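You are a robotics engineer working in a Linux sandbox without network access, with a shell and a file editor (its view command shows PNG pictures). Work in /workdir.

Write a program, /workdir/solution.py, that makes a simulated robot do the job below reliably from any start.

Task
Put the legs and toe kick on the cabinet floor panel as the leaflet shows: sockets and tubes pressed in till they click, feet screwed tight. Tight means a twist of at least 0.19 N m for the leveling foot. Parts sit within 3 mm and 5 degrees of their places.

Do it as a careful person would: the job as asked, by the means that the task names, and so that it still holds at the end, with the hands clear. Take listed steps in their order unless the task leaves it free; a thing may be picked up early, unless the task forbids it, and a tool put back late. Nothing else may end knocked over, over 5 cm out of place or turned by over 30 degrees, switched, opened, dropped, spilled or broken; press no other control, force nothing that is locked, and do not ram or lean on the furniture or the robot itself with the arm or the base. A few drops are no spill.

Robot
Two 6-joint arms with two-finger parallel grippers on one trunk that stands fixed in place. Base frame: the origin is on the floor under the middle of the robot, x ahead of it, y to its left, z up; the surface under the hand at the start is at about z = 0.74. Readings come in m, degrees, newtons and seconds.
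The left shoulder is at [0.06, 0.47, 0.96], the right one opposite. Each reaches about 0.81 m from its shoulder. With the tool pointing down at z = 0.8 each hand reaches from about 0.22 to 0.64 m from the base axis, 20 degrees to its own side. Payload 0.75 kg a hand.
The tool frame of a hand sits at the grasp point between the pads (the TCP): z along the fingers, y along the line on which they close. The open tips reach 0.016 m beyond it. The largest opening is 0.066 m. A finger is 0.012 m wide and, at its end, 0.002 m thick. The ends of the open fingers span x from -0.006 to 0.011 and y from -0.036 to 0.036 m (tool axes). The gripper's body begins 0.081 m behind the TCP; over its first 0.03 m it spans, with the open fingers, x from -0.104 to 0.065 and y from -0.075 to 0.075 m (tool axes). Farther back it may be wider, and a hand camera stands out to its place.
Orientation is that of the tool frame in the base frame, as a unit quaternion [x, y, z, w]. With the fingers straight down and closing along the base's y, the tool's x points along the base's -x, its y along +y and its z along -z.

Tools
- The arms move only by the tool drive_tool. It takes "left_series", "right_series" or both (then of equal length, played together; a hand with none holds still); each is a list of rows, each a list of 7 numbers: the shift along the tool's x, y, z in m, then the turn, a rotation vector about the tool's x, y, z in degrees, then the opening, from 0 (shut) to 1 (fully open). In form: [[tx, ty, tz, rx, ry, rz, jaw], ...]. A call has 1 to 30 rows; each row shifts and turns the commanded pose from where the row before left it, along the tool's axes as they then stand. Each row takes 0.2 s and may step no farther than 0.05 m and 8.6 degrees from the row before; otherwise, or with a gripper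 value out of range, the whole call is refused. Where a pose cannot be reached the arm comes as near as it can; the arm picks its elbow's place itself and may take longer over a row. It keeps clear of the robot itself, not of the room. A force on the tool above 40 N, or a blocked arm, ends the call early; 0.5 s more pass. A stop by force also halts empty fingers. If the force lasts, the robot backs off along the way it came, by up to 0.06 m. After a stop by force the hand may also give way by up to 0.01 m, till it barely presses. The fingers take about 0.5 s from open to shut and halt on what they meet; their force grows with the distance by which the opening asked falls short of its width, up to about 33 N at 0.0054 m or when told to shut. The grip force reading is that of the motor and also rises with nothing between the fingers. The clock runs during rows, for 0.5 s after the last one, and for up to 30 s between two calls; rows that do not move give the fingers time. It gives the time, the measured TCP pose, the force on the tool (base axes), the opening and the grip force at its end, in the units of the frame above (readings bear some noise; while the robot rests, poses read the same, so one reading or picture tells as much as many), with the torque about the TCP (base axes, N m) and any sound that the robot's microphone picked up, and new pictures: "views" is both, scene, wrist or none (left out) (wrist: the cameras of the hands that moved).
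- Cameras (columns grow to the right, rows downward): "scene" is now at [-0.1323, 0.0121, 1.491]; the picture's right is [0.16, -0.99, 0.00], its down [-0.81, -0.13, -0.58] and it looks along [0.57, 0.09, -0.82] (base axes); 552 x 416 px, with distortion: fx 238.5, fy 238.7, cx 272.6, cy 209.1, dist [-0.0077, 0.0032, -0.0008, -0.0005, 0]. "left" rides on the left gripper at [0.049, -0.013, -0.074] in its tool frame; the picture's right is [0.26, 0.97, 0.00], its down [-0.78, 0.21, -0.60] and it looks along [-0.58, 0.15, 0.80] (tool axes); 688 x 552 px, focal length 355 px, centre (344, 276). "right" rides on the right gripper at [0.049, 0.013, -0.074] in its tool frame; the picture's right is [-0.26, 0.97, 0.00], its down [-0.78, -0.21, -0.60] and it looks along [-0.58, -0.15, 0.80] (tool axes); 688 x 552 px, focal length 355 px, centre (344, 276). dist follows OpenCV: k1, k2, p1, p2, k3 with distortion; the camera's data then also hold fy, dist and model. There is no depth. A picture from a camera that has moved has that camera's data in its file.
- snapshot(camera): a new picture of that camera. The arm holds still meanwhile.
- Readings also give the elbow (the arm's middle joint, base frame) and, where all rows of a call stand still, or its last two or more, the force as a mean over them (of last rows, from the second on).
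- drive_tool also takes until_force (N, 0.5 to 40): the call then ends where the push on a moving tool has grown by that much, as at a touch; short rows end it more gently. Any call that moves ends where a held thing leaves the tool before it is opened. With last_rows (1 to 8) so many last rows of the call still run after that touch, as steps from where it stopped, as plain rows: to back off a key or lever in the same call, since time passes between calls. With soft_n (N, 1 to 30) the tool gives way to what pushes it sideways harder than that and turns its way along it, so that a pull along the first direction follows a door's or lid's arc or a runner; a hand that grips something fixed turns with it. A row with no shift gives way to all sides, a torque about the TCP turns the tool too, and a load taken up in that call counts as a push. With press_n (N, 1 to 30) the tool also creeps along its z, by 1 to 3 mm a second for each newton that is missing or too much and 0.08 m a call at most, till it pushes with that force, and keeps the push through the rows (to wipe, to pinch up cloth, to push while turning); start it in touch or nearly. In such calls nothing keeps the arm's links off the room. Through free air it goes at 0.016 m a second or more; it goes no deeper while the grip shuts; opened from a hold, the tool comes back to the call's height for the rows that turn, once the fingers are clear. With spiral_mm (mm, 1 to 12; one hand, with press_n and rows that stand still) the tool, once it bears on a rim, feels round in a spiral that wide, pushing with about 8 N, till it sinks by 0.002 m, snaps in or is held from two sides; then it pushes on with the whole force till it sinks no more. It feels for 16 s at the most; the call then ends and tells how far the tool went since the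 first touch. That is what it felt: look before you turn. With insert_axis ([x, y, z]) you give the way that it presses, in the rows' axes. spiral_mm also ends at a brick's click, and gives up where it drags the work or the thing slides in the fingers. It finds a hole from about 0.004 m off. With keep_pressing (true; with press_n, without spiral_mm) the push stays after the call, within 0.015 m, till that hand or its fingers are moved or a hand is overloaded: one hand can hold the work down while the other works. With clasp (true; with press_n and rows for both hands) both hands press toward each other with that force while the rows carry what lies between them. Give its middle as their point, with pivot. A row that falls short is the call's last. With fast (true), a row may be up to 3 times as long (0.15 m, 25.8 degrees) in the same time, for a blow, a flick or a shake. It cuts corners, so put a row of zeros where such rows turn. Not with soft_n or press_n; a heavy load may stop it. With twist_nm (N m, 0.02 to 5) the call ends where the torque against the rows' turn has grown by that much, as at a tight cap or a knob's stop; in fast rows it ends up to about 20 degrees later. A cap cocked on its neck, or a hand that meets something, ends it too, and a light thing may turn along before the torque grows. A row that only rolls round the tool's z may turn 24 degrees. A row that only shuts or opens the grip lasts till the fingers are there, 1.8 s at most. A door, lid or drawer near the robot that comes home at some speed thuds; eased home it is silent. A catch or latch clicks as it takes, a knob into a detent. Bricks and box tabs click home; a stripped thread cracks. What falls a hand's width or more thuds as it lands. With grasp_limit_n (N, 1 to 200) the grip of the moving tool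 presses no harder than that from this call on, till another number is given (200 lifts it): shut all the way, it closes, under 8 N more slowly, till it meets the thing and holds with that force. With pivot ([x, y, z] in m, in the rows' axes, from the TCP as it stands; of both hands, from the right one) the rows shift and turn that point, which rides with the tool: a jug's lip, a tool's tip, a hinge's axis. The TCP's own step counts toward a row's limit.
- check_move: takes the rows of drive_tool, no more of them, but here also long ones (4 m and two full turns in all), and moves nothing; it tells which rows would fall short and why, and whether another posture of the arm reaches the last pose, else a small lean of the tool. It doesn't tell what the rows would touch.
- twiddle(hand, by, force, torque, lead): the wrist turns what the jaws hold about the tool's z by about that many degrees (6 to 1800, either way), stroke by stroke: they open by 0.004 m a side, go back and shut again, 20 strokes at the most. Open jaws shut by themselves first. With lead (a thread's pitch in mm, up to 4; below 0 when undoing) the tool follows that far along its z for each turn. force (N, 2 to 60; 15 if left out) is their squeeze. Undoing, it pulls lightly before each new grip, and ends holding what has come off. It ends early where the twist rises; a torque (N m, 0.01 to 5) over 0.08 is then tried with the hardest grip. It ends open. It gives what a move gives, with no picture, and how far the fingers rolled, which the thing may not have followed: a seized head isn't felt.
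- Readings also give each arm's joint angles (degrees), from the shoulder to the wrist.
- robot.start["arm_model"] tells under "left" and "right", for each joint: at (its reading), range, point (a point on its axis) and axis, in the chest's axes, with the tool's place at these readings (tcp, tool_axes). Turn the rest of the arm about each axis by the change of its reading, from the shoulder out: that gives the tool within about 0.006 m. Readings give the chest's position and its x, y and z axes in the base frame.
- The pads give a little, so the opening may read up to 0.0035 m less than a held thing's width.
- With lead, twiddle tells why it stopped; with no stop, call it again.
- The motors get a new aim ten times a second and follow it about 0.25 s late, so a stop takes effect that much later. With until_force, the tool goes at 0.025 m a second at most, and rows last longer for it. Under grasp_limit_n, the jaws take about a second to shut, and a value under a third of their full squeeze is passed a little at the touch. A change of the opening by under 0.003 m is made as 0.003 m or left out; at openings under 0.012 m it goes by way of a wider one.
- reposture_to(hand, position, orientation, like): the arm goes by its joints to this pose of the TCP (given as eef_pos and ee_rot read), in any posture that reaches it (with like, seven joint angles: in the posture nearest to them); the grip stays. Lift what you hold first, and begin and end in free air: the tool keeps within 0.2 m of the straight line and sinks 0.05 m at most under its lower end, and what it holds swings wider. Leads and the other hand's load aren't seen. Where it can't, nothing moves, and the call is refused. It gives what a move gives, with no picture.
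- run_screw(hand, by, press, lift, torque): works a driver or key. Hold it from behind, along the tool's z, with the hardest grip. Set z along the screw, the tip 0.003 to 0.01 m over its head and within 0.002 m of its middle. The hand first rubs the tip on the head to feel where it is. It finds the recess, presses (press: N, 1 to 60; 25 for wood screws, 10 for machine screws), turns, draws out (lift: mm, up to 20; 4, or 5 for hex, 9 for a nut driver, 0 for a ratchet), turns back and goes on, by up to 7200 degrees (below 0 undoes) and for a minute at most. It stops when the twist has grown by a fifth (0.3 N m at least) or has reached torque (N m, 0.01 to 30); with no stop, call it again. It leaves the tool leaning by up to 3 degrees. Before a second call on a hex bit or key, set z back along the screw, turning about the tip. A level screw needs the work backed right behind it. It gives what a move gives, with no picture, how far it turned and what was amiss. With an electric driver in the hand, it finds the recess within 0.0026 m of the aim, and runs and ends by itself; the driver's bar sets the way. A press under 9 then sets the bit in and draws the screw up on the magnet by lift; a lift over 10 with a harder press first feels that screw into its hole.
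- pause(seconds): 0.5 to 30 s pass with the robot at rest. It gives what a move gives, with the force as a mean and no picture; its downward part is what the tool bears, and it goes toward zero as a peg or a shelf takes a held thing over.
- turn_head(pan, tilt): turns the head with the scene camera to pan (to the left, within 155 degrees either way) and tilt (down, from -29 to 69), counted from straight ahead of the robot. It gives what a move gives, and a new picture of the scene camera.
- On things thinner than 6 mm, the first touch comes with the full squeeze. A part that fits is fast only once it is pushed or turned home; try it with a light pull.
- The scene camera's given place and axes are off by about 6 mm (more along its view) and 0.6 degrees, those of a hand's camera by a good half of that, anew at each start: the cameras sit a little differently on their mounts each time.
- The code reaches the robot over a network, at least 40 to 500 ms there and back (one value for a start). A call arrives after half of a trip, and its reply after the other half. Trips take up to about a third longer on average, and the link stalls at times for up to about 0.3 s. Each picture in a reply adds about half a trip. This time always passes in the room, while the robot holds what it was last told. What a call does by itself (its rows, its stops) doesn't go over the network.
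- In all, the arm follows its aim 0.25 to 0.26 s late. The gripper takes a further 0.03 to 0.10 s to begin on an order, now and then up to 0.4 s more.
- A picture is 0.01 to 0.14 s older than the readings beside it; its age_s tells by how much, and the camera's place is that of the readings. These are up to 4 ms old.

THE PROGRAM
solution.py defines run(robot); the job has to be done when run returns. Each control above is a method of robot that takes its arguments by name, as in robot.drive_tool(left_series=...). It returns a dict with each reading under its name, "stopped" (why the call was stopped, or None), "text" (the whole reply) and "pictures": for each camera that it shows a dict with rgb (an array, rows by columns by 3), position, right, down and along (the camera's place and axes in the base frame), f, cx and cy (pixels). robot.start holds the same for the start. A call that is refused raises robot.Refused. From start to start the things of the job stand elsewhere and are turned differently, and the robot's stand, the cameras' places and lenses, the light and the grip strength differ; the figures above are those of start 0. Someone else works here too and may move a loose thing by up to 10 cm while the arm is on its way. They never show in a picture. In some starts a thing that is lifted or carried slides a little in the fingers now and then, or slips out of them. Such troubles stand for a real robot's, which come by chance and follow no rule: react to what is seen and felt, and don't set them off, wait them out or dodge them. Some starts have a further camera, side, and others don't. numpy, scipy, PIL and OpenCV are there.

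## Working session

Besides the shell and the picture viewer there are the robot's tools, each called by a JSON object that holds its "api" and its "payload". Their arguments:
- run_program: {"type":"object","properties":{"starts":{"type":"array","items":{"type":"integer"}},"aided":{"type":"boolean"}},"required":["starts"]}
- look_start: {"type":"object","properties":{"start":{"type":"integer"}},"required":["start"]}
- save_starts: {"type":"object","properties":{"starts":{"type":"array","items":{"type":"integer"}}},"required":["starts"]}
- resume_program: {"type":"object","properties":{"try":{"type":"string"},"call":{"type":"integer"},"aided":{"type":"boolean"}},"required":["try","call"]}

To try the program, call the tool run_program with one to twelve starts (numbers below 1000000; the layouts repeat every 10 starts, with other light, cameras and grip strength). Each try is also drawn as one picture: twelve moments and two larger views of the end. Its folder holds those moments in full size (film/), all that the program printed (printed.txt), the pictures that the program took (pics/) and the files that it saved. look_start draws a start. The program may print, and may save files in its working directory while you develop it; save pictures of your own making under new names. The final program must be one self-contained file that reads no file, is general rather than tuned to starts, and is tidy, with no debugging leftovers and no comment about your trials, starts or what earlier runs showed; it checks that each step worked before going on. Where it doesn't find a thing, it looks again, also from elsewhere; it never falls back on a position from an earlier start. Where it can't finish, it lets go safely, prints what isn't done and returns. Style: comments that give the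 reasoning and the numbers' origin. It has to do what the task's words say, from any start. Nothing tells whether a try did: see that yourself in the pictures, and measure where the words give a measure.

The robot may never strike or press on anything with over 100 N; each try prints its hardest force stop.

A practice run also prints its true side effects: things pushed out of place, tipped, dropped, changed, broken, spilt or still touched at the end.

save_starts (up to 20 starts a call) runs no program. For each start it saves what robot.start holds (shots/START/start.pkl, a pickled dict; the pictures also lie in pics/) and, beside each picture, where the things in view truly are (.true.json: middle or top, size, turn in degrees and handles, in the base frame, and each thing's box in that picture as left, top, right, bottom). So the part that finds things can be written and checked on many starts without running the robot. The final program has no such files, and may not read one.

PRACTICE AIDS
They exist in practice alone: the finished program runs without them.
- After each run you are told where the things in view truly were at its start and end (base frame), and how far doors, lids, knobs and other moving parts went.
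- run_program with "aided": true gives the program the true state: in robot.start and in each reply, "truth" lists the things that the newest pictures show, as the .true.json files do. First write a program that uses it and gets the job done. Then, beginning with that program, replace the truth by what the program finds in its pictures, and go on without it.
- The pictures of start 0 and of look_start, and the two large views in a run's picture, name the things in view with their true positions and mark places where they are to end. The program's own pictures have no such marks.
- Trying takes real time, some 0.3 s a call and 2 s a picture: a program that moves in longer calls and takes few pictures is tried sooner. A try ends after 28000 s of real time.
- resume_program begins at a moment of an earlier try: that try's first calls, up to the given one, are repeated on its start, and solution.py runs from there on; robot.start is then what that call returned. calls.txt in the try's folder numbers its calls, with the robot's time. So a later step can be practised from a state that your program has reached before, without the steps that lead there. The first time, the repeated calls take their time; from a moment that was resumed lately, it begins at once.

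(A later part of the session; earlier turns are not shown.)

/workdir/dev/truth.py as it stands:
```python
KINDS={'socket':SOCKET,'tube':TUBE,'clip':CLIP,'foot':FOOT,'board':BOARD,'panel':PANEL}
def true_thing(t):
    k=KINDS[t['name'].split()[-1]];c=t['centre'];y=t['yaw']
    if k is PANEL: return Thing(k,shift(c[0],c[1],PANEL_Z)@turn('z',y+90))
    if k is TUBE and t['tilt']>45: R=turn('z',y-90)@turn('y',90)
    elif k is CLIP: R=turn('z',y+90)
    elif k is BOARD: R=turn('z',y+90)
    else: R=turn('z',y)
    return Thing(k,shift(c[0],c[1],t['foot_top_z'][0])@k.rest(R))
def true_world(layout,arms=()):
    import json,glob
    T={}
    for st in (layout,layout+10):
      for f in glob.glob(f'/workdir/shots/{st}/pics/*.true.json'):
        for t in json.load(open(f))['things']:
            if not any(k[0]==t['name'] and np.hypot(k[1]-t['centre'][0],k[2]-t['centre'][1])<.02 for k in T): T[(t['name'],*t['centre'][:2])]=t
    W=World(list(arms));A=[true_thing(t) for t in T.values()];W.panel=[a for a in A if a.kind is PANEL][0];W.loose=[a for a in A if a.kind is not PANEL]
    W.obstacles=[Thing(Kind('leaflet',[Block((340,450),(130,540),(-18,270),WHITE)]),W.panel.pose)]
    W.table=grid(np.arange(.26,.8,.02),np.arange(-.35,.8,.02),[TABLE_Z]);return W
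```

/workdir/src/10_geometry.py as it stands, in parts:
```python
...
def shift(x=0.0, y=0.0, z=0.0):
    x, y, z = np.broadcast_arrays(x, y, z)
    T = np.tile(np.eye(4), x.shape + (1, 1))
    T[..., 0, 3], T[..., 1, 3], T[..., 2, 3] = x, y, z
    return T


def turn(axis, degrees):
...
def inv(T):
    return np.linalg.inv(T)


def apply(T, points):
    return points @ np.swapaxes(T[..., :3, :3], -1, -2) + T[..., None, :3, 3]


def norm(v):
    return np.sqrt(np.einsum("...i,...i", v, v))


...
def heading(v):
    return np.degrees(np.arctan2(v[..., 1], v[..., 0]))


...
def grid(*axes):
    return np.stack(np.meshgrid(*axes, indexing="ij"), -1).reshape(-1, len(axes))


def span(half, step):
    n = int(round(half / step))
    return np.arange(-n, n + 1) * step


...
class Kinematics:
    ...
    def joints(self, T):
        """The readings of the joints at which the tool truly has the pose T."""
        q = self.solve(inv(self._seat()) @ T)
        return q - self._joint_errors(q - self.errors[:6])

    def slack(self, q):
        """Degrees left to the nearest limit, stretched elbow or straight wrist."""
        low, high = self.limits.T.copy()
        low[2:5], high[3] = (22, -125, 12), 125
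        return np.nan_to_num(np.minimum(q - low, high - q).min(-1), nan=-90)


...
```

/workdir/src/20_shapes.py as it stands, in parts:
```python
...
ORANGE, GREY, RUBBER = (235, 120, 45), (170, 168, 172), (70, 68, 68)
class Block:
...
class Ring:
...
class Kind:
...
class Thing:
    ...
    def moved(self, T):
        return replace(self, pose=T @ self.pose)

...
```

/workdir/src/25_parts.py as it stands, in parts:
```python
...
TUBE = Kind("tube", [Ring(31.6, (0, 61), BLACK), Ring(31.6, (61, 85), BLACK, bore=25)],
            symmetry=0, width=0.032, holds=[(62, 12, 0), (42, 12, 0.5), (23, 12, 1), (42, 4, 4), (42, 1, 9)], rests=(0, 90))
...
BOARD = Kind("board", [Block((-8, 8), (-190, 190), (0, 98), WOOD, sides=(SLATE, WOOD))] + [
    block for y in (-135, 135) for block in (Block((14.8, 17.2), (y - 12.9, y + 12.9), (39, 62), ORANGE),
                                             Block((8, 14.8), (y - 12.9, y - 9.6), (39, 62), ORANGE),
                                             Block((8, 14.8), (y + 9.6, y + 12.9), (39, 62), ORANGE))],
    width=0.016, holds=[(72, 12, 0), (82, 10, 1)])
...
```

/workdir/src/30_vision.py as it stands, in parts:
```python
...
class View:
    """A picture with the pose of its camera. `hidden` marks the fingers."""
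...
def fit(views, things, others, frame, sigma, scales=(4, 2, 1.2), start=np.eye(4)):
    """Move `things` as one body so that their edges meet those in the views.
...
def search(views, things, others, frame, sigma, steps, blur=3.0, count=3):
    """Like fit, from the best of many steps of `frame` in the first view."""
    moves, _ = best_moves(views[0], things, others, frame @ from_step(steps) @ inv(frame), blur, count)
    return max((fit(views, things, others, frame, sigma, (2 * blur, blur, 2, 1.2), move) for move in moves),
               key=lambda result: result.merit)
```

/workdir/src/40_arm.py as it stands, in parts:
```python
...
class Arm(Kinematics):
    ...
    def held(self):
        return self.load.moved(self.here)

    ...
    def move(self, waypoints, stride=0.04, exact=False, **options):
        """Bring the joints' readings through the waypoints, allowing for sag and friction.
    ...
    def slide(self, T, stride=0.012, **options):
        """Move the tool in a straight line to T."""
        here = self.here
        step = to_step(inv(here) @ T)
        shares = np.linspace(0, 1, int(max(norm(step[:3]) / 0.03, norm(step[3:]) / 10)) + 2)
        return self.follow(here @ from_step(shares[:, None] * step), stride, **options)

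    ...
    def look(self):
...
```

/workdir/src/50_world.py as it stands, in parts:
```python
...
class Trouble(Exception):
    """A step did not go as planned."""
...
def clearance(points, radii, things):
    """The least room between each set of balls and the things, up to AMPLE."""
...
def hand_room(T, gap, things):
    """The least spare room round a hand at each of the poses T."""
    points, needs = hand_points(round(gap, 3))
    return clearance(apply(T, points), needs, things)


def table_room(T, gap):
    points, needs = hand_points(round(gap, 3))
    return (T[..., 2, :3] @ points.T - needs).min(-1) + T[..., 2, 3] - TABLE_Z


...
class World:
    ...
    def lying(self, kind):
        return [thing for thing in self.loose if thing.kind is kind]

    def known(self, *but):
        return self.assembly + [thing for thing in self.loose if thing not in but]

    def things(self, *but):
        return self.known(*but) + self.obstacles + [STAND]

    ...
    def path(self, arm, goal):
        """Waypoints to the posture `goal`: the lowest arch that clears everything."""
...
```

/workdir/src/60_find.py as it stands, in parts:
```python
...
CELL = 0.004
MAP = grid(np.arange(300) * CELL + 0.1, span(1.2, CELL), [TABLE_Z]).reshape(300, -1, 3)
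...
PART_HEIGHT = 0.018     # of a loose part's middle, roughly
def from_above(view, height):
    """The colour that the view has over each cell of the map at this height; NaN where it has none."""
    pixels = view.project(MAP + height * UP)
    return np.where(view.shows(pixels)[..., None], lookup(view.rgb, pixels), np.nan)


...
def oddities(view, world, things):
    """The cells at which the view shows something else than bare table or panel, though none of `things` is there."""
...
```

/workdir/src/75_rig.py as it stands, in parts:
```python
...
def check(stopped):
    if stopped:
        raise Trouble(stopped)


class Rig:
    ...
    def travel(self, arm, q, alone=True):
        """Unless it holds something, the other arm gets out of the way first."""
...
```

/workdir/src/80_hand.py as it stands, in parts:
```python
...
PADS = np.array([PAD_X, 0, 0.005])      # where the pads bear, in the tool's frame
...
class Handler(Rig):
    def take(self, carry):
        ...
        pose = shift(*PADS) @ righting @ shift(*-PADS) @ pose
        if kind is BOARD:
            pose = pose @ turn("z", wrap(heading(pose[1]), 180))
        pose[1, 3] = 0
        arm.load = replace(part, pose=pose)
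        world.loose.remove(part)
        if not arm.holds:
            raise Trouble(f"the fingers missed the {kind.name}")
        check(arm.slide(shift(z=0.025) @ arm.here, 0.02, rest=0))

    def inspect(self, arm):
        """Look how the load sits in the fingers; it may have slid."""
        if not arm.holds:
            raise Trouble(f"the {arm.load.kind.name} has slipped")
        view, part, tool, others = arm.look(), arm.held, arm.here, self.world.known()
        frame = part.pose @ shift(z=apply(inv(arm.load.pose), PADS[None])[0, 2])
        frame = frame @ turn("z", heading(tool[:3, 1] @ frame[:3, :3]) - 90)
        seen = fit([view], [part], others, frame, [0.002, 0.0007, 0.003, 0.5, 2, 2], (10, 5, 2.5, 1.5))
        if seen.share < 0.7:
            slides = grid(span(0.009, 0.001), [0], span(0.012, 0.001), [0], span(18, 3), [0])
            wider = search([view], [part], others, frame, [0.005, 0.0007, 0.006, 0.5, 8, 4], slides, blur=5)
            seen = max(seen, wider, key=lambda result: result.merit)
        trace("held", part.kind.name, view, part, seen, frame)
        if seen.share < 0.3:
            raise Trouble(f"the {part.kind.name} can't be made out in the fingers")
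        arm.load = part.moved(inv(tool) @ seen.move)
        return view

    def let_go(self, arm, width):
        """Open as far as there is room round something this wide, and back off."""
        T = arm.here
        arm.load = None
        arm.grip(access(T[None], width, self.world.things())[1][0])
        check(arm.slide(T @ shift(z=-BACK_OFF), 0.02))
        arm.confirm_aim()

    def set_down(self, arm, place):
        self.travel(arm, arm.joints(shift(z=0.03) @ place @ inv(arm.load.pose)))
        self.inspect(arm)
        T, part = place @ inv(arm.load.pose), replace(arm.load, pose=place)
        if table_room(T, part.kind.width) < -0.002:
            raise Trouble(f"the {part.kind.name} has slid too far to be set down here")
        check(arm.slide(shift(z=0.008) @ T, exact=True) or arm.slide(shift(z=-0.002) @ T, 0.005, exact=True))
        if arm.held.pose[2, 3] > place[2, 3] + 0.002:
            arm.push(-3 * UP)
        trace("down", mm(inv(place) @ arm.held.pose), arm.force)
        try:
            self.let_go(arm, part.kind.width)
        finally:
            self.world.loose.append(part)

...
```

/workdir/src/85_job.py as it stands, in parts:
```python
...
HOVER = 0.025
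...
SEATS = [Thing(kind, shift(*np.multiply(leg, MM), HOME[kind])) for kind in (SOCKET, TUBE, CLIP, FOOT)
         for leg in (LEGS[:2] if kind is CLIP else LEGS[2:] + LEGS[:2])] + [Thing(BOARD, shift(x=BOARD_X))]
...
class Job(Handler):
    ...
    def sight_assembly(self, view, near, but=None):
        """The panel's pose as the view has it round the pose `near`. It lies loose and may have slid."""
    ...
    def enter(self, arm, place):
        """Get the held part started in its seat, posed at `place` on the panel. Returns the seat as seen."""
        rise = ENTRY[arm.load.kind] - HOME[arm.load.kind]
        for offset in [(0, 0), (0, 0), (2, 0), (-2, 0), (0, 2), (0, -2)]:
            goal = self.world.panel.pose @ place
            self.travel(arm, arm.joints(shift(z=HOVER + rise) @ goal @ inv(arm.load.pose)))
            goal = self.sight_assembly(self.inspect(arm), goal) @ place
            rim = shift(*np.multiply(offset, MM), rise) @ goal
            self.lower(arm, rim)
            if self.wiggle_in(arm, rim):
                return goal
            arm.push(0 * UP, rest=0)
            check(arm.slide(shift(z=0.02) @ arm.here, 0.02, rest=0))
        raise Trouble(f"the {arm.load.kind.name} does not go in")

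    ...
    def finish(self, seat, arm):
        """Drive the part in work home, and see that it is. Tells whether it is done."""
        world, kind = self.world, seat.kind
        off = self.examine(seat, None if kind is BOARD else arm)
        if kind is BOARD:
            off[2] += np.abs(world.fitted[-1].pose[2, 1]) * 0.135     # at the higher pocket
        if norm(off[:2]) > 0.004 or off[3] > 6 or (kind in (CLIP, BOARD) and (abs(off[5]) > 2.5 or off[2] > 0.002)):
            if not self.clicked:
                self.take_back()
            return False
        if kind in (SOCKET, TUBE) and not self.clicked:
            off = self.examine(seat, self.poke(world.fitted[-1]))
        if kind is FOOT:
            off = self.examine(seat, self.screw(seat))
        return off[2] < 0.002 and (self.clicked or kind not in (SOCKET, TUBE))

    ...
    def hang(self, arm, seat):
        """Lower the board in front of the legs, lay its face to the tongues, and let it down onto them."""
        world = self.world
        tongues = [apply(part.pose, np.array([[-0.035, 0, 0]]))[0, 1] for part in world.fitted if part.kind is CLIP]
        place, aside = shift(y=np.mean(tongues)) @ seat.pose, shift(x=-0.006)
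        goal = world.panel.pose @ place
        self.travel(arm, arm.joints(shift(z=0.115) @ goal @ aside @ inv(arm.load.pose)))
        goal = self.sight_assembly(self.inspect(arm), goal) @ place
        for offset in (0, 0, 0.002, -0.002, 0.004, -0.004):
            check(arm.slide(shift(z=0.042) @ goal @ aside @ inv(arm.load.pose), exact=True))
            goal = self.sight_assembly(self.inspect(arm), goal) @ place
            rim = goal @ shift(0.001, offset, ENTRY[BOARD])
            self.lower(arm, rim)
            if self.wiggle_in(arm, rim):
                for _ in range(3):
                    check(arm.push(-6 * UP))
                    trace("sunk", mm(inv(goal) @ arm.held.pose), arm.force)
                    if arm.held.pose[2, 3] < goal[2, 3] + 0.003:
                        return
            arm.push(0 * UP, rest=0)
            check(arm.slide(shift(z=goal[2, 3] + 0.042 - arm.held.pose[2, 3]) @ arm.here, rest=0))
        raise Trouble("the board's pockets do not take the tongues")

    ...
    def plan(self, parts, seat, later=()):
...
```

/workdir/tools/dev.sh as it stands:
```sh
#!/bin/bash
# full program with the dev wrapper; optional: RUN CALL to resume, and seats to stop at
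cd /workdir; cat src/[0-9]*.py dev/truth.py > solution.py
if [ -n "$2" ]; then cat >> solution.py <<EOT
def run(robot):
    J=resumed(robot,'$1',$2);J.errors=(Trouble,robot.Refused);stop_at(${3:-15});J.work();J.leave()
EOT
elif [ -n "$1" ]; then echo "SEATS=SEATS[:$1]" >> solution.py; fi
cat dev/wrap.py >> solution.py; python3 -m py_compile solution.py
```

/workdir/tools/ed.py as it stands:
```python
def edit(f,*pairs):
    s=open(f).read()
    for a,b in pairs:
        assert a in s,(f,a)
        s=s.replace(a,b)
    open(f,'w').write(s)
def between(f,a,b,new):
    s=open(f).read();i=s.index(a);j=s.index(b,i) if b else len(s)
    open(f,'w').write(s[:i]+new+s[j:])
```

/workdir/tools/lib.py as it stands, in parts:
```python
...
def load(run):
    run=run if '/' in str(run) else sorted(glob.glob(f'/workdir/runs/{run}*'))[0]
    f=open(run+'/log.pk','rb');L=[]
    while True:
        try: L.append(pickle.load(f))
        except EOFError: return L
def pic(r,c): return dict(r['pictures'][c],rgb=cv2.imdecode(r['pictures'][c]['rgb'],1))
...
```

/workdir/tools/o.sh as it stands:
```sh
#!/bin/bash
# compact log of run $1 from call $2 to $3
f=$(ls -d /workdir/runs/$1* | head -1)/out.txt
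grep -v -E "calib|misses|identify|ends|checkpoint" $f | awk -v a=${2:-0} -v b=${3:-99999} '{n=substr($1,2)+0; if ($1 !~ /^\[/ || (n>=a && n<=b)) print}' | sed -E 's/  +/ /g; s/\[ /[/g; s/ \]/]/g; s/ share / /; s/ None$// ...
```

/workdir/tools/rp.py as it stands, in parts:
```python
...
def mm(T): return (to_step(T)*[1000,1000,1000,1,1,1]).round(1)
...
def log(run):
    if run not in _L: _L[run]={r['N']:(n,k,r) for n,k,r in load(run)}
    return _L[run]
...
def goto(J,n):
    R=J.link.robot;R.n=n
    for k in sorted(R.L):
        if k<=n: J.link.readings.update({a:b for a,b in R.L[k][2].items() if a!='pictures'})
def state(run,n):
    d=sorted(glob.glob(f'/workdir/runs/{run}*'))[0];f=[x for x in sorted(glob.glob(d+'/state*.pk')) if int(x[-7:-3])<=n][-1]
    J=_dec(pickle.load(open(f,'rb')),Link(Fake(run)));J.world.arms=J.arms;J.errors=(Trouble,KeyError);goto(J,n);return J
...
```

View /tmp/m.png

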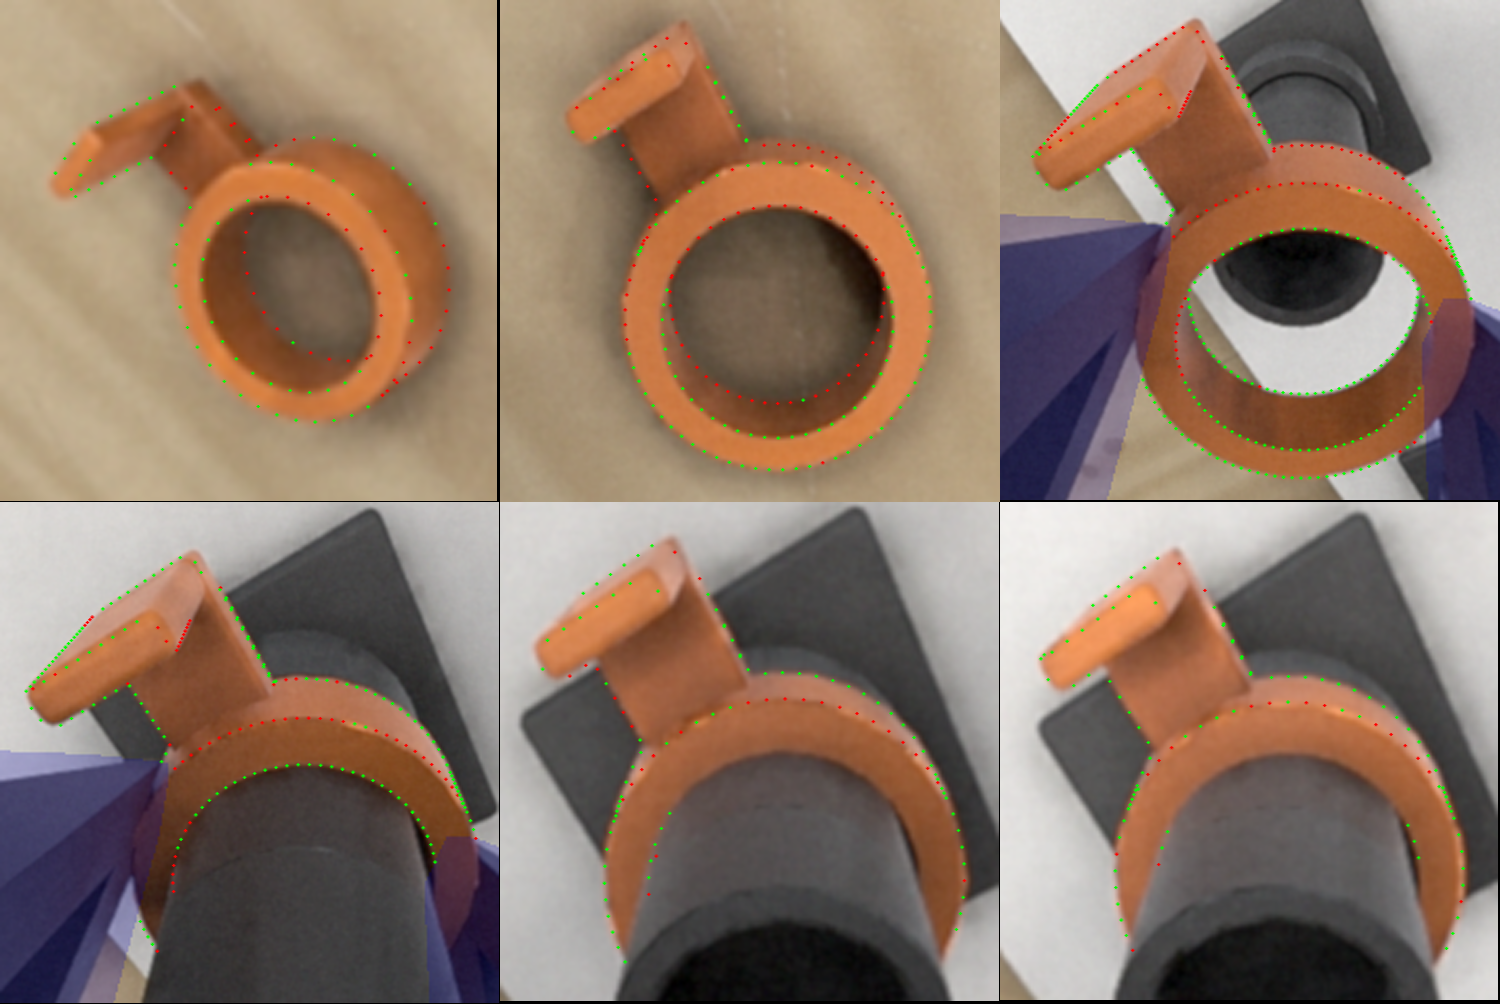

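```bash
cd /workdir && cat > /tmp/e.py <<'EOF'
import sys;sys.path.insert(0,'tools')
from ed import *
between('src/25_parts.py','CLIP = ','FOOT =','''CLIP = Kind("clip", [Ring(44, (0, 14.2), ORANGE, bore=33.4), Block((-34, -20), (-7.2, 7.2), (0, 5), ORANGE),
                     Block((-37.5, -34), (-7, 7), (0, 32.3), ORANGE)],
            width=0.044, holds=[(9, 6, 0)])
''')
f='src/80_hand.py'
between(f,'        check(arm.slide(shift(z=0.025) @ arm.here, 0.02, rest=0))','    def let_go','''        check(arm.slide(shift(z=0.025) @ arm.here, 0.02, rest=0))
        # Straight up for as long as it is on a leg or close beside something.
        for _ in range(4):
            if clearance(apply(arm.held.pose, kind.outline), 0, world.known()) > 0.012 or arm.slide(
                    shift(z=0.025) @ arm.here, 0.02, rest=0):
                break
        self.inspect(arm)

    def inspect(self, arm):
        """Look how the load sits in the fingers. It may have slid between the pads, or turned about them."""
        if not arm.holds:
            raise Trouble(f"the {arm.load.kind.name} has slipped")
        view, part, tool, others = arm.look(), arm.held, arm.here, self.world.known()
        frame = part.pose @ shift(z=apply(inv(arm.load.pose), PADS[None])[0, 2])
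        frame = frame @ turn("z", heading(tool[:3, 1] @ frame[:3, :3]) - 90)
        seen = fit([view], [part], others, frame, [0.002, 0.0007, 0.003, 0.5, 2, 2], (10, 5, 2.5, 1.5))
        slides = grid(span(0.018, 0.0015), [0], span(0.018, 0.0015), [0], span(6, 3), [0])
        for lean in (0, 15, -15, 30, -30, 45, -45, 60, -60):
            if seen.share > 0.7:
                break
            tipping = frame @ turn("y", lean) @ inv(frame)
            wider = search([view], [part.moved(tipping)], others, tipping @ frame, [0.008, 0.0007, 0.008, 0.5, 6, 4], slides, 5)
            seen = max(seen, replace(wider, move=wider.move @ tipping), key=lambda result: result.merit)
        trace("held", part.kind.name, view, part, seen, frame)
        if seen.share < 0.45:
            raise Trouble(f"the {part.kind.name} can't be made out in the fingers")
        arm.load = part.moved(inv(tool) @ seen.move)
        return view

    def bring(self, arm, place, height):
        """Carry the load to this height over a place, and return the view from there.

        The place is posed on the panel if it is a seat, else in the base frame."""
        for _ in range(3):
            before, T = arm.load.pose, place @ inv(arm.load.pose)
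            if (table_room(T, arm.gap) < -0.002 or hand_room(T, arm.gap, self.world.things()) < -0.003
                    or arm.slack(arm.joints(T)) < -2):
                raise Trouble(f"the {arm.load.kind.name} has slid too far in the fingers")
            self.travel(arm, arm.joints(shift(z=height) @ T))
            view = self.inspect(arm)
            if norm(apply(arm.load.pose, arm.load.kind.corners) - apply(before, arm.load.kind.corners)).max() < 0.007:
                return view
        raise Trouble(f"the {arm.load.kind.name} keeps sliding in the fingers")

''')
edit(f,('''        """Carry the load to this height over a place, and return the view from there.

        The place is posed on the panel if it is a seat, else in the base frame."""''','''        """Carry the load to this height over a place, and return the view from there."""'''),
('''        self.travel(arm, arm.joints(shift(z=0.03) @ place @ inv(arm.load.pose)))
        self.inspect(arm)
''','''        self.bring(arm, place, 0.03)
'''),('''        if table_room(T, part.kind.width) < -0.002:
            raise Trouble(f"the {part.kind.name} has slid too far to be set down here")
''',''))
f='src/85_job.py'
edit(f,('''            self.travel(arm, arm.joints(shift(z=HOVER + rise) @ goal @ inv(arm.load.pose)))
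            goal = self.sight_assembly(self.inspect(arm), goal) @ place
''','''            goal = self.sight_assembly(self.bring(arm, goal, HOVER + rise), goal) @ place
'''),('''        self.travel(arm, arm.joints(shift(z=0.115) @ goal @ aside @ inv(arm.load.pose)))
        goal = self.sight_assembly(self.inspect(arm), goal) @ place
''','''        goal = self.sight_assembly(self.bring(arm, goal @ aside, 0.115), goal) @ place
'''),("abs(off[5]) > 2.5 or off[2] > 0.002)","abs(off[5]) > 2.5 or off[2] > 0.003)"),
("return off[2] < 0.002 and","return off[2] < 0.003 and"))
EOF
python3 /tmp/e.py; cat > /tmp/z.py <<'EOF'
exec(open('tools/rp.py').read())
def trace(*w):
    if isinstance(w[2] if len(w)>2 else 0,View): print(w[0],w[1],'%.2f'%w[4].share,int(w[4].found),mm(inv(w[5])@w[4].move@w[5]) if len(w)>5 else '')
    else: print(*w)
J=state('018',165);W=J.world;goto(J,165)
v=View(pic(log('018')[165][2],'scene'),J.head)
odd=oddities(v,W,W.assembly+W.lying(BOARD));c=np.nan_to_num(from_above(v,PART_HEIGHT))[...,::-1].astype(np.uint8).copy();d=c.copy();d[odd]=(0,0,255)
for t in W.loose:
    i=((t.middle-MAP[0,0])/CELL).round().astype(int);cv2.circle(d,(int(i[1]),int(i[0])),4,(0,255,0),1)
cv2.imwrite('/tmp/m.png',cv2.resize(np.vstack([c[20:190,180:500],d[20:190,180:500]]),None,fx=3,fy=3,interpolation=0))
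# the slid tube
J=state('018',143);W=J.world;c=J.plan(W.lying(TUBE),SEATS[4]);a=c.arm;W.loose.remove(c.part);a.load=replace(c.part,pose=inv(c.hold));goto(J,152);t=time.time();J.inspect(a);print(time.time()-t)
EOF
python3 /tmp/z.py
```

```text
== the tube at the rear right right 7.3 True 0.0 tilts 40.0 50.0
held tube 0.94 189 [  5.1  -0.   -3.3   2.7 -50.1 -12.1]
0.976393461227417
```

View /tmp/m.png

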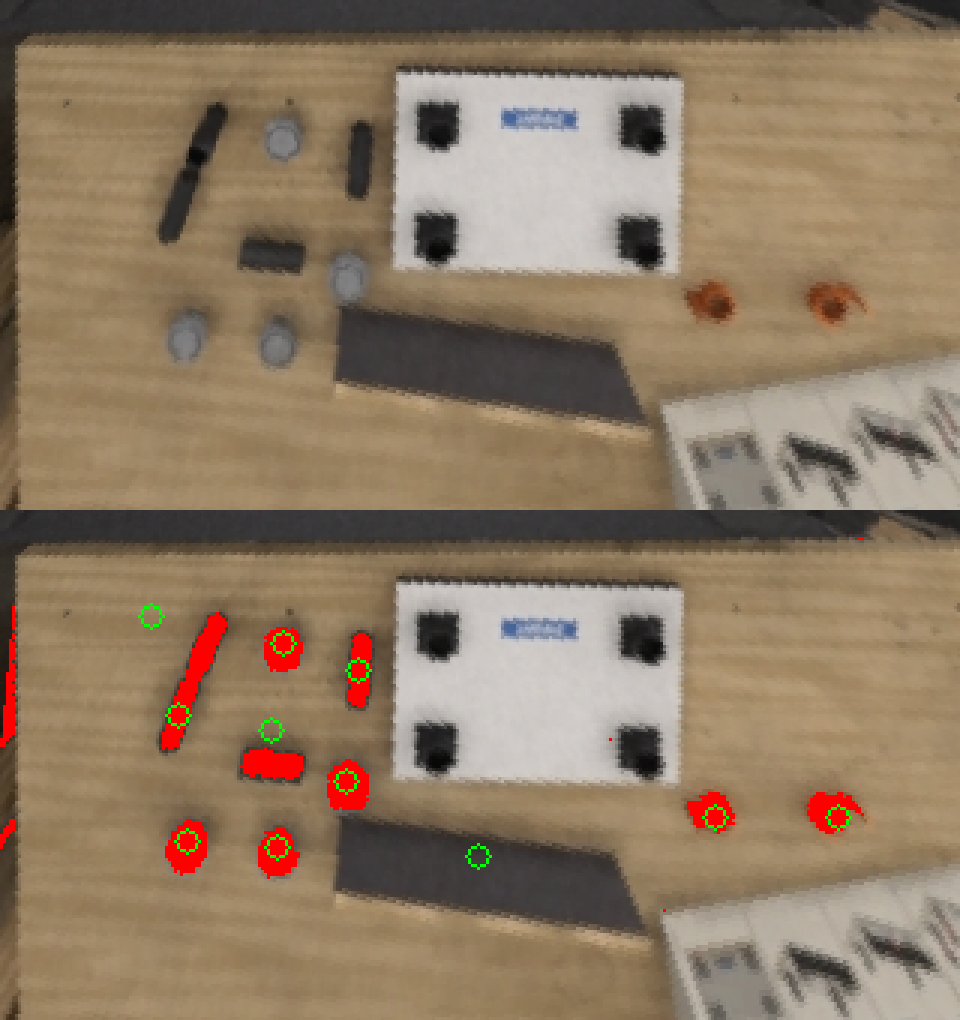

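```bash
cd /workdir && tools/dev.sh 018 298
```

```text
(no output)
```

{"api": "resume_program", "payload": {"try": "018_start3", "call": 298, "aided": true}}

```text
start 3: the program ran to its end; ended at 1144 s after 301 calls; force stops 1, the hardest at 49 N; side effects: plinth tube is still touched; plinth foot is still touched; picture: runs/019_start3/film.png
truly, at the start (base frame, m): cabinet floor panel middle [0.406, 0.228, 0.749], turned -91.0 degrees; toe kick clip middle [0.587, 0.629, 0.757], turned -155.0 degrees; toe kick clip middle [0.587, 0.463, 0.757], turned -3.0 degrees; toe kick board middle [0.636, 0.148, 0.789], turned -98.0 degrees; leg socket middle [0.333, 0.523, 0.759], turned -90.0 degrees; leg tube middle [0.387, -0.009, 0.755], turned 85.0 degrees; leveling foot middle [0.534, -0.025, 0.757], turned 161.0 degrees; leg socket middle [0.293, 0.652, 0.759], turned -78.0 degrees; leg tube middle [0.312, -0.285, 0.755], turned 59.0 degrees; leveling foot middle [0.352, -0.11, 0.757], turned -99.0 degrees; leg socket middle [0.429, 0.504, 0.759], turned -153.0 degrees; leg tube middle [0.466, -0.126, 0.755], turned -178.0 degrees; leveling foot middle [0.623, -0.119, 0.757], turned -153.0 degrees; leg socket middle [0.42, 0.593, 0.759], turned -107.0 degrees; leg tube middle [0.445, -0.251, 0.755], turned 69.0 degrees; leveling foot middle [0.614, -0.238, 0.757], turned 110.0 degrees
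truly, at the end (base frame, m): cabinet floor panel middle [0.403, 0.23, 0.749], turned -91.0 degrees; toe kick clip middle [0.331, 0.365, 0.803], turned -91.0 degrees; toe kick clip middle [0.326, 0.097, 0.803], turned -91.0 degrees; toe kick board middle [0.636, 0.148, 0.789], turned -98.0 degrees; leg socket middle [0.339, 0.366, 0.766], turned -91.0 degrees; leg tube middle [0.334, 0.096, 0.806], turned -157.0 degrees; leveling foot middle [0.534, -0.025, 0.757], turned 161.0 degrees; leg socket middle [0.334, 0.096, 0.767], turned 179.0 degrees; leg tube middle [0.482, 0.092, 0.807], turned 40.0 degrees; leveling foot middle [0.482, 0.091, 0.846], turned -101.0 degrees; leg socket middle [0.427, 0.269, 0.784], turned 153.0 degrees; leg tube middle [0.339, 0.366, 0.806], turned 30.0 degrees; leveling foot middle [0.623, -0.119, 0.757], turned -153.0 degrees; leg socket middle [0.482, 0.093, 0.768], turned 179.0 degrees; leg tube middle [0.421, 0.258, 0.821], turned 153.0 degrees; leveling foot middle [0.415, 0.246, 0.858], turned 116.0 degrees
While fitting the clip at the front left: the clip is not where it was
While fitting the foot at the rear left: the panel is not where it was
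While fitting the foot at the rear left: stopped in row 8 (left hand): the force on the tool passed its limit at 49 N (the readings are from after the stop); the commanded pose is now the measured one
While fitting the foot at the rear left: the foot can't be made out in the fingers
CRASH , in run
    try: _run(_Logged(robot))
         ~~~~^^^^^^^^^^^^^^^^
  File "solution.py", line 2072, in run
    J=resumed(robot,'018',298);J.errors=(Trouble,robot.Refused);stop_at(15);J.work();J.leave()
                                                                            ~~~~~~^^
  File "solution.py", line 2033, in work
    trace("TROUBLE", trouble)
    ~~~~~^^^^^^^^^^^^^^^^^^^^
  File "solution.py", line 2096, in trace
    if _TR[0]>=MAX_TROUBLE: raise RuntimeError('too many troubles')
                            ^^^^^^^^^^^^^^^^^^^^^^^^^^^^^^^^^^^^^^^
RuntimeError: too many troubles
```

```bash
cd /workdir && tools/o.sh 019 | grep -v "^ " | head -170
```

```text
[298 618s] == the clip at the front right left 0.1 True 0.0 tilts 0.0 0.0
[300 622s] take clip 0.38 n 80 [1. 1.1 0.2 0. -0. 2.3]
[303 628s] at grasp [1.9 1.9 2. -0.3 0.4 -0.] [7.2 -1.1 -3.6]
[304 629s] gripped 0.0426 [3.8 -1.4 0.7]
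[306 630s] held clip 0.65 n 227 [-2.4 -0.1 1.4 -0.2 0.8 -0.2]
[308 636s] held clip 0.77 n 281 [-0.1 -0.2 0.1 0.3 -0. -2.1]
[308 636s] seat 0.82 n 199 [0.9 -1. 0.3 -0. -0. 0.]
[310 640s] over [-0. 0. 4.6 0. 0. 0.]
[312 643s] wiggle [-0.5 -0.1 -5.2 0.1 0.2 0.4] [0.1 -2.6 3.]
[313 645s] slid [-0.7 0.4 8.5 0.5 0.4 0.2] [0.4 -1.7 2.7]
[314 645s] held clip 0.78 n 187 [-0.2 0.1 0.8 -0. 0. -0.1]
[314 645s] seat 0.75 n 238 [-0.4 -0.2 0.4 0.4 -0.3 0.2]
[315 647s] slid [0. 1.1 2. -0.5 -0.3 -0.2] [0.8 -1.4 11.2]
[320 653s] seat 0.81 n 370 [0.1 0.2 -0. -0.1 -0. -0.2]
[320 653s] part clip 0.79 n 131 [-0.1 0.6 -0.2 0.3 0.3 0.3]
[320 653s] off [-0.2 0.7 2.1 0.4 0. 0.3]
[320 653s] DONE the clip at the front right
[320 653s] == the clip at the front left left 0.6 True 0.0 tilts 0.0 0.0
[322 658s] take clip 0.02 n 3 [0.9 -1.7 -0.2 -0. -0. 0.5]
[322 658s] TROUBLE the clip is not where it was
[326 666s] panel [(90, 0.57), (287, 0.93)]
[326 666s] board [(71, 0.87), (77, 0.97)]
[328 670s] == the clip at the front left left 0.7 True 0.0 tilts 0.0 0.0
[330 676s] take clip 0.40 n 83 [-0.8 -0.4 -0.4 -0. -0. 0.5]
[332 680s] at grasp [0. 0.3 -1.1 -0.2 -0.1 0.4] [0.7 1.1 1.6]
[333 682s] gripped 0.0409 [-4. 0.2 4.2]
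[335 683s] held clip 0.68 n 236 [-0.6 0. 1.2 -0.3 -0.2 -0.9]
[337 688s] held clip 0.84 n 261 [-0.2 0. -1.4 -0. -3.4 -1.9]
[337 688s] seat 0.89 n 264 [-0.3 0.4 0.4 -0. 0. 0.]
[340 693s] over [0.4 0.3 3.7 0. 0. 0.]
[342 696s] wiggle [-0. 0.9 -4.1 0.3 0.3 0.1] [0.7 -0.3 1.2]
[343 698s] slid [0.4 -0.1 7.8 -0.1 -0.1 -0.3] [0.7 -1.1 1.6]
[344 698s] held clip 0.80 n 191 [-0.2 -0.1 1.2 -0.4 -0.8 -0.2]
[344 698s] seat 0.78 n 332 [0.3 -0.2 -0.1 0. -0. -0.]
[345 700s] slid [0.7 -0.9 2.3 -0.2 -0.3 -0.2] [-8.2 3.7 15.5]
[350 707s] seat 0.88 n 425 [-0.2 0. -0.2 0.1 0.1 0.]
[350 707s] part clip 0.88 n 130 [0.6 -0.5 -0.7 -0.2 -0.7 0.1]
[350 707s] off [0.8 -0.5 1.6 0.7 0. 0.1]
[350 707s] DONE the clip at the front left
[350 707s] == the foot at the rear right left 2.7 True 0.0 tilts 30.0 30.0
[352 712s] take foot 0.75 n 230 [-0.8 0.4 0.7 0. 0. -0.]
[355 717s] at grasp [-0.1 1.3 0.9 -0.1 -0.3 -0.4] [-2.7 2.9 1.1]
[356 719s] gripped 0.0508 [-1.8 4.6 0.1]
[358 720s] held foot 0.89 n 374 [0.4 -0.2 -0.4 0.5 -0.1 0.]
[360 724s] held foot 0.88 n 336 [-0.2 -0. 0.1 0.1 0.1 -0.]
[360 724s] seat 0.91 n 145 [0.3 -0.1 0.4 -0. -0.1 -0.2]
[363 728s] over [0.2 -0.3 4.3 0. 0. 0.]
[365 732s] wiggle [-0.8 1.1 -8.6 0.4 0.5 -0.2] [3. -1.8 2.7]
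[369 736s] seat 0.85 n 140 [-0.2 -0.3 0.5 -0.1 0. 0.1]
[369 736s] part foot 0.87 n 270 [-0.7 1. -0.2 -0.3 -0.2 0.]
[369 736s] off [-0.7 0.9 11.6 0.3 0. -0.]
[369 736s] screw left 33 0
[371 742s] seat 0.86 n 614 [0.4 0.5 -0.3 0. -0.1 -0.1]
[371 742s] part foot 0.87 n 300 [0.4 -0.5 1. -0.4 -0. -0.]
[376 753s] stroke 12.6 False 12 0.1 [8. -7.6 5.4] [0.2 0.7 -0.9 0.2 0.2 239.5] None 
[379 758s] seat 0.84 n 539 [-0.4 0.1 -0.3 0. -0.1 0.1]
[379 758s] part foot 0.89 n 411 [-0.5 1.6 -1.7 -0.8 -0.2 0.]
[384 769s] stroke 10.9 False 12 0.13 [-6.8 5.7 0.] [0.2 0.8 -0.9 0.1 0.3 239.8] None 
[387 774s] seat 0.80 n 506 [-0.3 0.4 -0.2 -0.1 -0.1 -0.1]
[387 774s] part foot 0.89 n 412 [0.1 1.5 -1.6 -0.8 0. -0.]
[392 785s] stroke 9.2 False 12 0.14 [0.9 -1.8 -1.2] [-0. 0.3 -0.2 0.1 -0.4 239.9] None 
[395 790s] seat 0.78 n 502 [0.2 0. -0.2 -0. -0.1 0.1]
[395 790s] part foot 0.87 n 396 [-0.7 -4.3 -1.7 2.2 -0.4 0.]
[400 800s] stroke 7.7 False 12 0.13 [-7.6 6. -0.2] [-0. 1. -1.5 0. 0.7 239.1] None 
[403 805s] seat 0.79 n 497 [-0.4 0.2 -0.3 -0. -0.1 -0.1]
[403 805s] part foot 0.88 n 394 [-0.7 -2.7 -2. 1.5 -0.4 0.]
[408 815s] stroke 5.7 False 12 0.12 [-4.1 3.8 1.6] [0.1 0.7 -0.5 0.2 0.8 239.6] None 
[411 820s] seat 0.79 n 467 [-0.2 -0.3 -0.1 0. -0. 0.]
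[411 820s] part foot 0.87 n 409 [-0.3 0.7 -2.2 -0.3 -0.2 0.]
[416 831s] stroke 3.5 False 12 0.2 [-9.1 6.9 0.4] [0.2 0.4 -0.6 -0.1 0.5 239.8] None 
[419 835s] seat 0.80 n 493 [0.1 -0.1 -0.4 -0. -0.1 0.1]
[419 835s] part foot 0.86 n 374 [0.2 0.1 -1.9 -0.1 0.1 -0.]
[424 844s] stroke 1.5 False 12 -0.28 [-1.2 1.9 0.4] [0.1 0.6 -0.7 0.2 0.3 14.7] stopped in row 3 (left hand): the torque grew by the amount asked; the commanded pose is n
[427 846s] seat 0.80 n 487 [-0.1 0.4 -0.2 -0. -0.1 -0.]
[427 846s] part foot 0.86 n 392 [1.5 -0.8 -0.2 0.5 0.9 -0.]
[432 855s] stroke 1.3 True 12 0.63 [8. -8.4 -0.1] [0.2 -0.2 0.6 0.1 -0.6 43.9] None 
[435 858s] seat 0.96 n 271 [-0.3 -0.7 -0.1 0. -0.1 -0.1]
[435 858s] part foot 0.91 n 245 [-0.2 1. 0.2 -0.4 0.3 0.]
[435 858s] off [-0.7 -2.2 1.5 1.1 0. 0.]
[435 858s] DONE the foot at the rear right
[435 858s] == the foot at the rear left right 5.0 False 0.0 tilts 20.0 20.0
[438 870s] take foot 0.77 n 230 [-1. -0.4 1.5 -0. 0. 0.]
[441 876s] at grasp [1. -1.1 1.1 -0.2 0.1 0.4] [-6.7 -3.8 1.7]
[442 878s] gripped 0.0502 [-3.4 -2. 2.5]
[444 879s] held foot 0.82 n 336 [1.5 0. -0.8 -0.4 -0.3 -0.]
[447 884s] held foot 0.89 n 391 [0.1 -0. -0.1 -0. 0. 0.]
[449 888s] down [1. -0.1 0.3 0.2 0. -0.2] [-2.3 -4.9 3.3]
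[451 892s] == the foot at the rear left left 0.3 True 0.0 tilts 10.0 10.0
[455 906s] take foot 0.77 n 211 [-0.1 1.4 1.1 0. 0. 0.]
[458 912s] at grasp [-0.1 1.7 0.6 -0. -0.1 -0.1] [-4.1 6.7 1.3]
[459 913s] gripped 0.0508 [-1.3 3.5 1.2]
[461 914s] held foot 0.83 n 314 [1.3 -0.2 -0.6 0.2 -0.1 0.]
[463 919s] held foot 0.84 n 329 [-0. 0. 0. 0.1 0.1 -0.]
[463 919s] seat 0.83 n 177 [-1.7 0.9 0.5 -0. -0. 0.1]
[465 923s] over [-0.8 -0.1 6.2 0. 0. 0.]
[467 926s] wiggle [0.3 1.6 -8.6 0.5 -0.2 0.2] [3.4 -1.3 3.7]
[471 931s] seat 0.83 n 145 [-0.8 0.5 0.4 0. 0. -0.1]
[471 931s] part foot 0.87 n 245 [-0.8 -0.1 0.1 0.1 -0. -0.]
[471 931s] off [-0.8 -0. 11.9 0.1 0. 0.]
[471 931s] screw left 33 0
[473 936s] seat 0.90 n 242 [0.9 -0.3 0.1 0.1 -0.1 0.]
[473 936s] part foot 0.88 n 280 [0.3 0.1 0.5 -0.5 -0.4 -0.]
[478 947s] stroke 12.5 False 12 0.09 [3.7 -0.3 -2.3] [-0. -0. -0.4 0.1 0.2 239.2] None 
[481 951s] seat 0.85 n 197 [0.2 -0.8 -0.1 0.1 0. -0.1]
[481 951s] part foot 0.86 n 359 [-0.5 -1. -1.5 0.6 -0.3 0.]
[486 963s] stroke 11.0 False 12 0.17 [3.9 -1.6 0.7] [0.3 -0. -0.1 0.1 0.3 239.] None 
[489 967s] seat 0.87 n 198 [-0.3 0.1 -0.1 0.1 -0. 0.]
[489 967s] part foot 0.89 n 380 [0.9 0.5 -2.1 -0.3 0.4 -0.]
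[494 980s] stroke 8.9 False 12 0.1 [2.8 -0.5 -0.1] [0.2 -0. -0.4 0.1 0.3 240.3] None 
[497 984s] seat 0.82 n 178 [0.9 -0.4 -0.4 0. -0. -0.1]
[497 984s] part foot 0.92 n 374 [1.4 -0.8 -0.9 0.4 0.7 0.]
[502 996s] stroke 8.0 False 12 0.12 [4.1 -1.5 -2.] [0.2 -0. 0.2 0.1 0.1 240.] None 
[505 1001s] seat 0.86 n 174 [-3.1 2.2 -0.5 0.1 -0. 0.5]
[505 1001s] part foot 0.89 n 395 [-2.4 1.8 -1.7 -0.9 -1.1 0.]
[510 1012s] stroke 6.4 False 12 0.14 [-1.1 -0.4 -0.1] [0.1 0.1 0. 0.1 -0.2 239.2] None 
[513 1016s] seat 0.80 n 176 [0.1 -0.2 -0.4 0. -0. 0.]
[513 1016s] part foot 0.88 n 385 [0.9 0.8 -1.8 -0.6 0.4 -0.]
[518 1027s] stroke 4.5 False 12 0.13 [-1.5 0.5 0.6] [-0.2 0.5 -0.4 0.3 0.1 238.5] None 
[521 1032s] seat 0.76 n 165 [-0. -0. -0.4 0. 0. -0.1]
[521 1032s] part foot 0.88 n 378 [1.4 -2.7 -1.7 1.5 0.9 0.]
[526 1040s] stroke 2.9 False 12 -0.34 [-2.6 0.9 -0.6] [-0.2 -0. 0.1 -0.2 0.1 63.2] stopped in row 4 (left hand): the torque grew by the amount asked; the commanded pose i
[529 1043s] seat 0.80 n 168 [0.1 -0.3 -0.5 0. 0. -0.]
[529 1043s] part foot 0.88 n 378 [0.6 0.2 -0.5 0. 0.4 -0.]
[533 1051s] stroke 2.3 True 12 0.32 [-1.7 -1.4 0.7] [-0. -0.2 -0.3 -0.7 0.2 44.1] None 
[536 1054s] seat 0.65 n 136 [0.2 0.1 -0.4 0. -0.1 0.1]
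[536 1054s] part foot 0.87 n 370 [3. 2.8 -0.2 -1.7 1.6 -0.]
[540 1061s] stroke 2.1 False 12 -0.32 [0.5 -0.7 0.2] [0.1 -0.2 0.1 -0. -0.2 4.8] stopped in row 2 (left hand): the torque grew by the amount asked; the commanded pose is 
[543 1063s] seat 0.78 n 155 [-0.1 1. -0.5 -0. 0.1 0.1]
[543 1063s] part foot 0.87 n 378 [-1.3 2.7 1.1 -1.9 -0.3 -0.]
[548 1072s] stroke 3.2 True 12 0.36 [-1. -2.8 0.3] [-0.3 -0.1 -0.3 -0.6 0.5 43.9] None 
[551 1074s] seat 0.57 n 119 [0.3 0.3 -0.3 -0. 0.1 0.4]
[551 1074s] part foot 0.86 n 375 [2.3 1.4 0.4 -1.1 1.3 -0.]
[556 1082s] stroke 3.4 False 12 -0.39 [1.8 -1.8 0.6] [-0.3 -0.1 -0.1 -0.2 -0.1 4.5] stopped in row 2 (left hand): the torque grew by the amount asked; the commanded pose 
[559 1085s] seat 0.59 n 129 [-0. 0.3 -0.4 -0. 0.1 -0.]
[559 1085s] part foot 0.87 n 384 [-0.1 0.3 0.7 -0.4 -0. -0.]
[564 1094s] stroke 4.1 True 12 0.32 [2.3 -3. 0.2] [-0.4 -0.1 -0.1 -0.4 0. 44.4] None 
[567 1096s] seat 0.51 n 117 [0.1 0.5 -0.7 -0. 0. 0.3]
[567 1096s] part foot 0.87 n 369 [2. 3.1 1.5 -2. 1.2 -0.]
[572 1104s] stroke 5.3 False 12 -0.11 [1.1 -0.7 0.9] [-0.1 -0.1 -0.3 -0.2 -0.2 4.5] stopped in row 2 (left hand): the torque grew by the amount asked; the commanded pose 
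[575 1107s] seat 0.51 n 127 [-0.1 0.1 0.2 -0. 0.1 -0.1]
[575 1107s] part foot 0.86 n 370 [-2.9 -0.4 0.1 0.1 -1.5 0.]
[580 1116s] stroke 5.6 True 12 0.4 [-6.6 1.7 0.1] [-0.1 0.3 -0.3 -0. 0.1 44.1] None 
[583 1120s] seat 0.65 n 214 [-0.4 0. -0.2 -0.1 0. 0.]
[583 1120s] part foot 0.89 n 244 [0.5 -0.2 2. -0.3 0.2 -0.]
[583 1120s] off [4.7 7. 7.6 7.6 0. 0.]
[585 1123s] seat 0.60 n 175 [1.3 -1.7 -0. 0.1 0.1 -0.6]
[585 1123s] part foot 0.87 n 189 [-1.3 1.6 0.3 -0.1 -0.2 -0.]
[585 1123s] off [3.5 8.5 7.8 7.7 0. -0.]
[585 1123s] == the foot at the rear left left 0.1 True 0.0 tilts 8.0 0.0
[587 1126s] take foot 0.85 n 227 [-0.1 1.4 -0.1 0. 0.1 -1.4]
[590 1132s] at grasp [-0.6 -0.8 0.2 0.1 -0.1 0.2] [4.2 -0.9 -1.7]
[591 1134s] gripped 0.0508 [6.2 -1.2 0.]
[594 1136s] held foot 0.86 n 313 [-0.4 -0.3 -0.9 0.3 -1.1 0.1]
[596 1138s] held foot 0.86 n 315 [0. -0. 0. 0. -0.1 0.]
[596 1138s] seat 0.38 n 41 [2.5 -0.2 -0. -0. 0. -0.1]
[596 1138s] TROUBLE the panel is not where it was
[597 1142s] TROUBLE stopped in row 8 (left hand): the force on the tool passed its limit at 49 N (the readings are from after the stop); the commanded pose is now the mea
[599 1143s] held foot 0.16 n 26 [20.4 -0. 3.4 0. 58.5 0.]
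[599 1143s] TROUBLE the foot can't be made out in the fingers
[599 1143s] Traceback (most recent call last):
<run_path>.Trouble: the foot can't be made out in the fingers

During handling of the above exception, another exception occurred:

Traceback (most recent call last):
RuntimeError: too many troubles

[599 1143s] real 665 cpu 27
```

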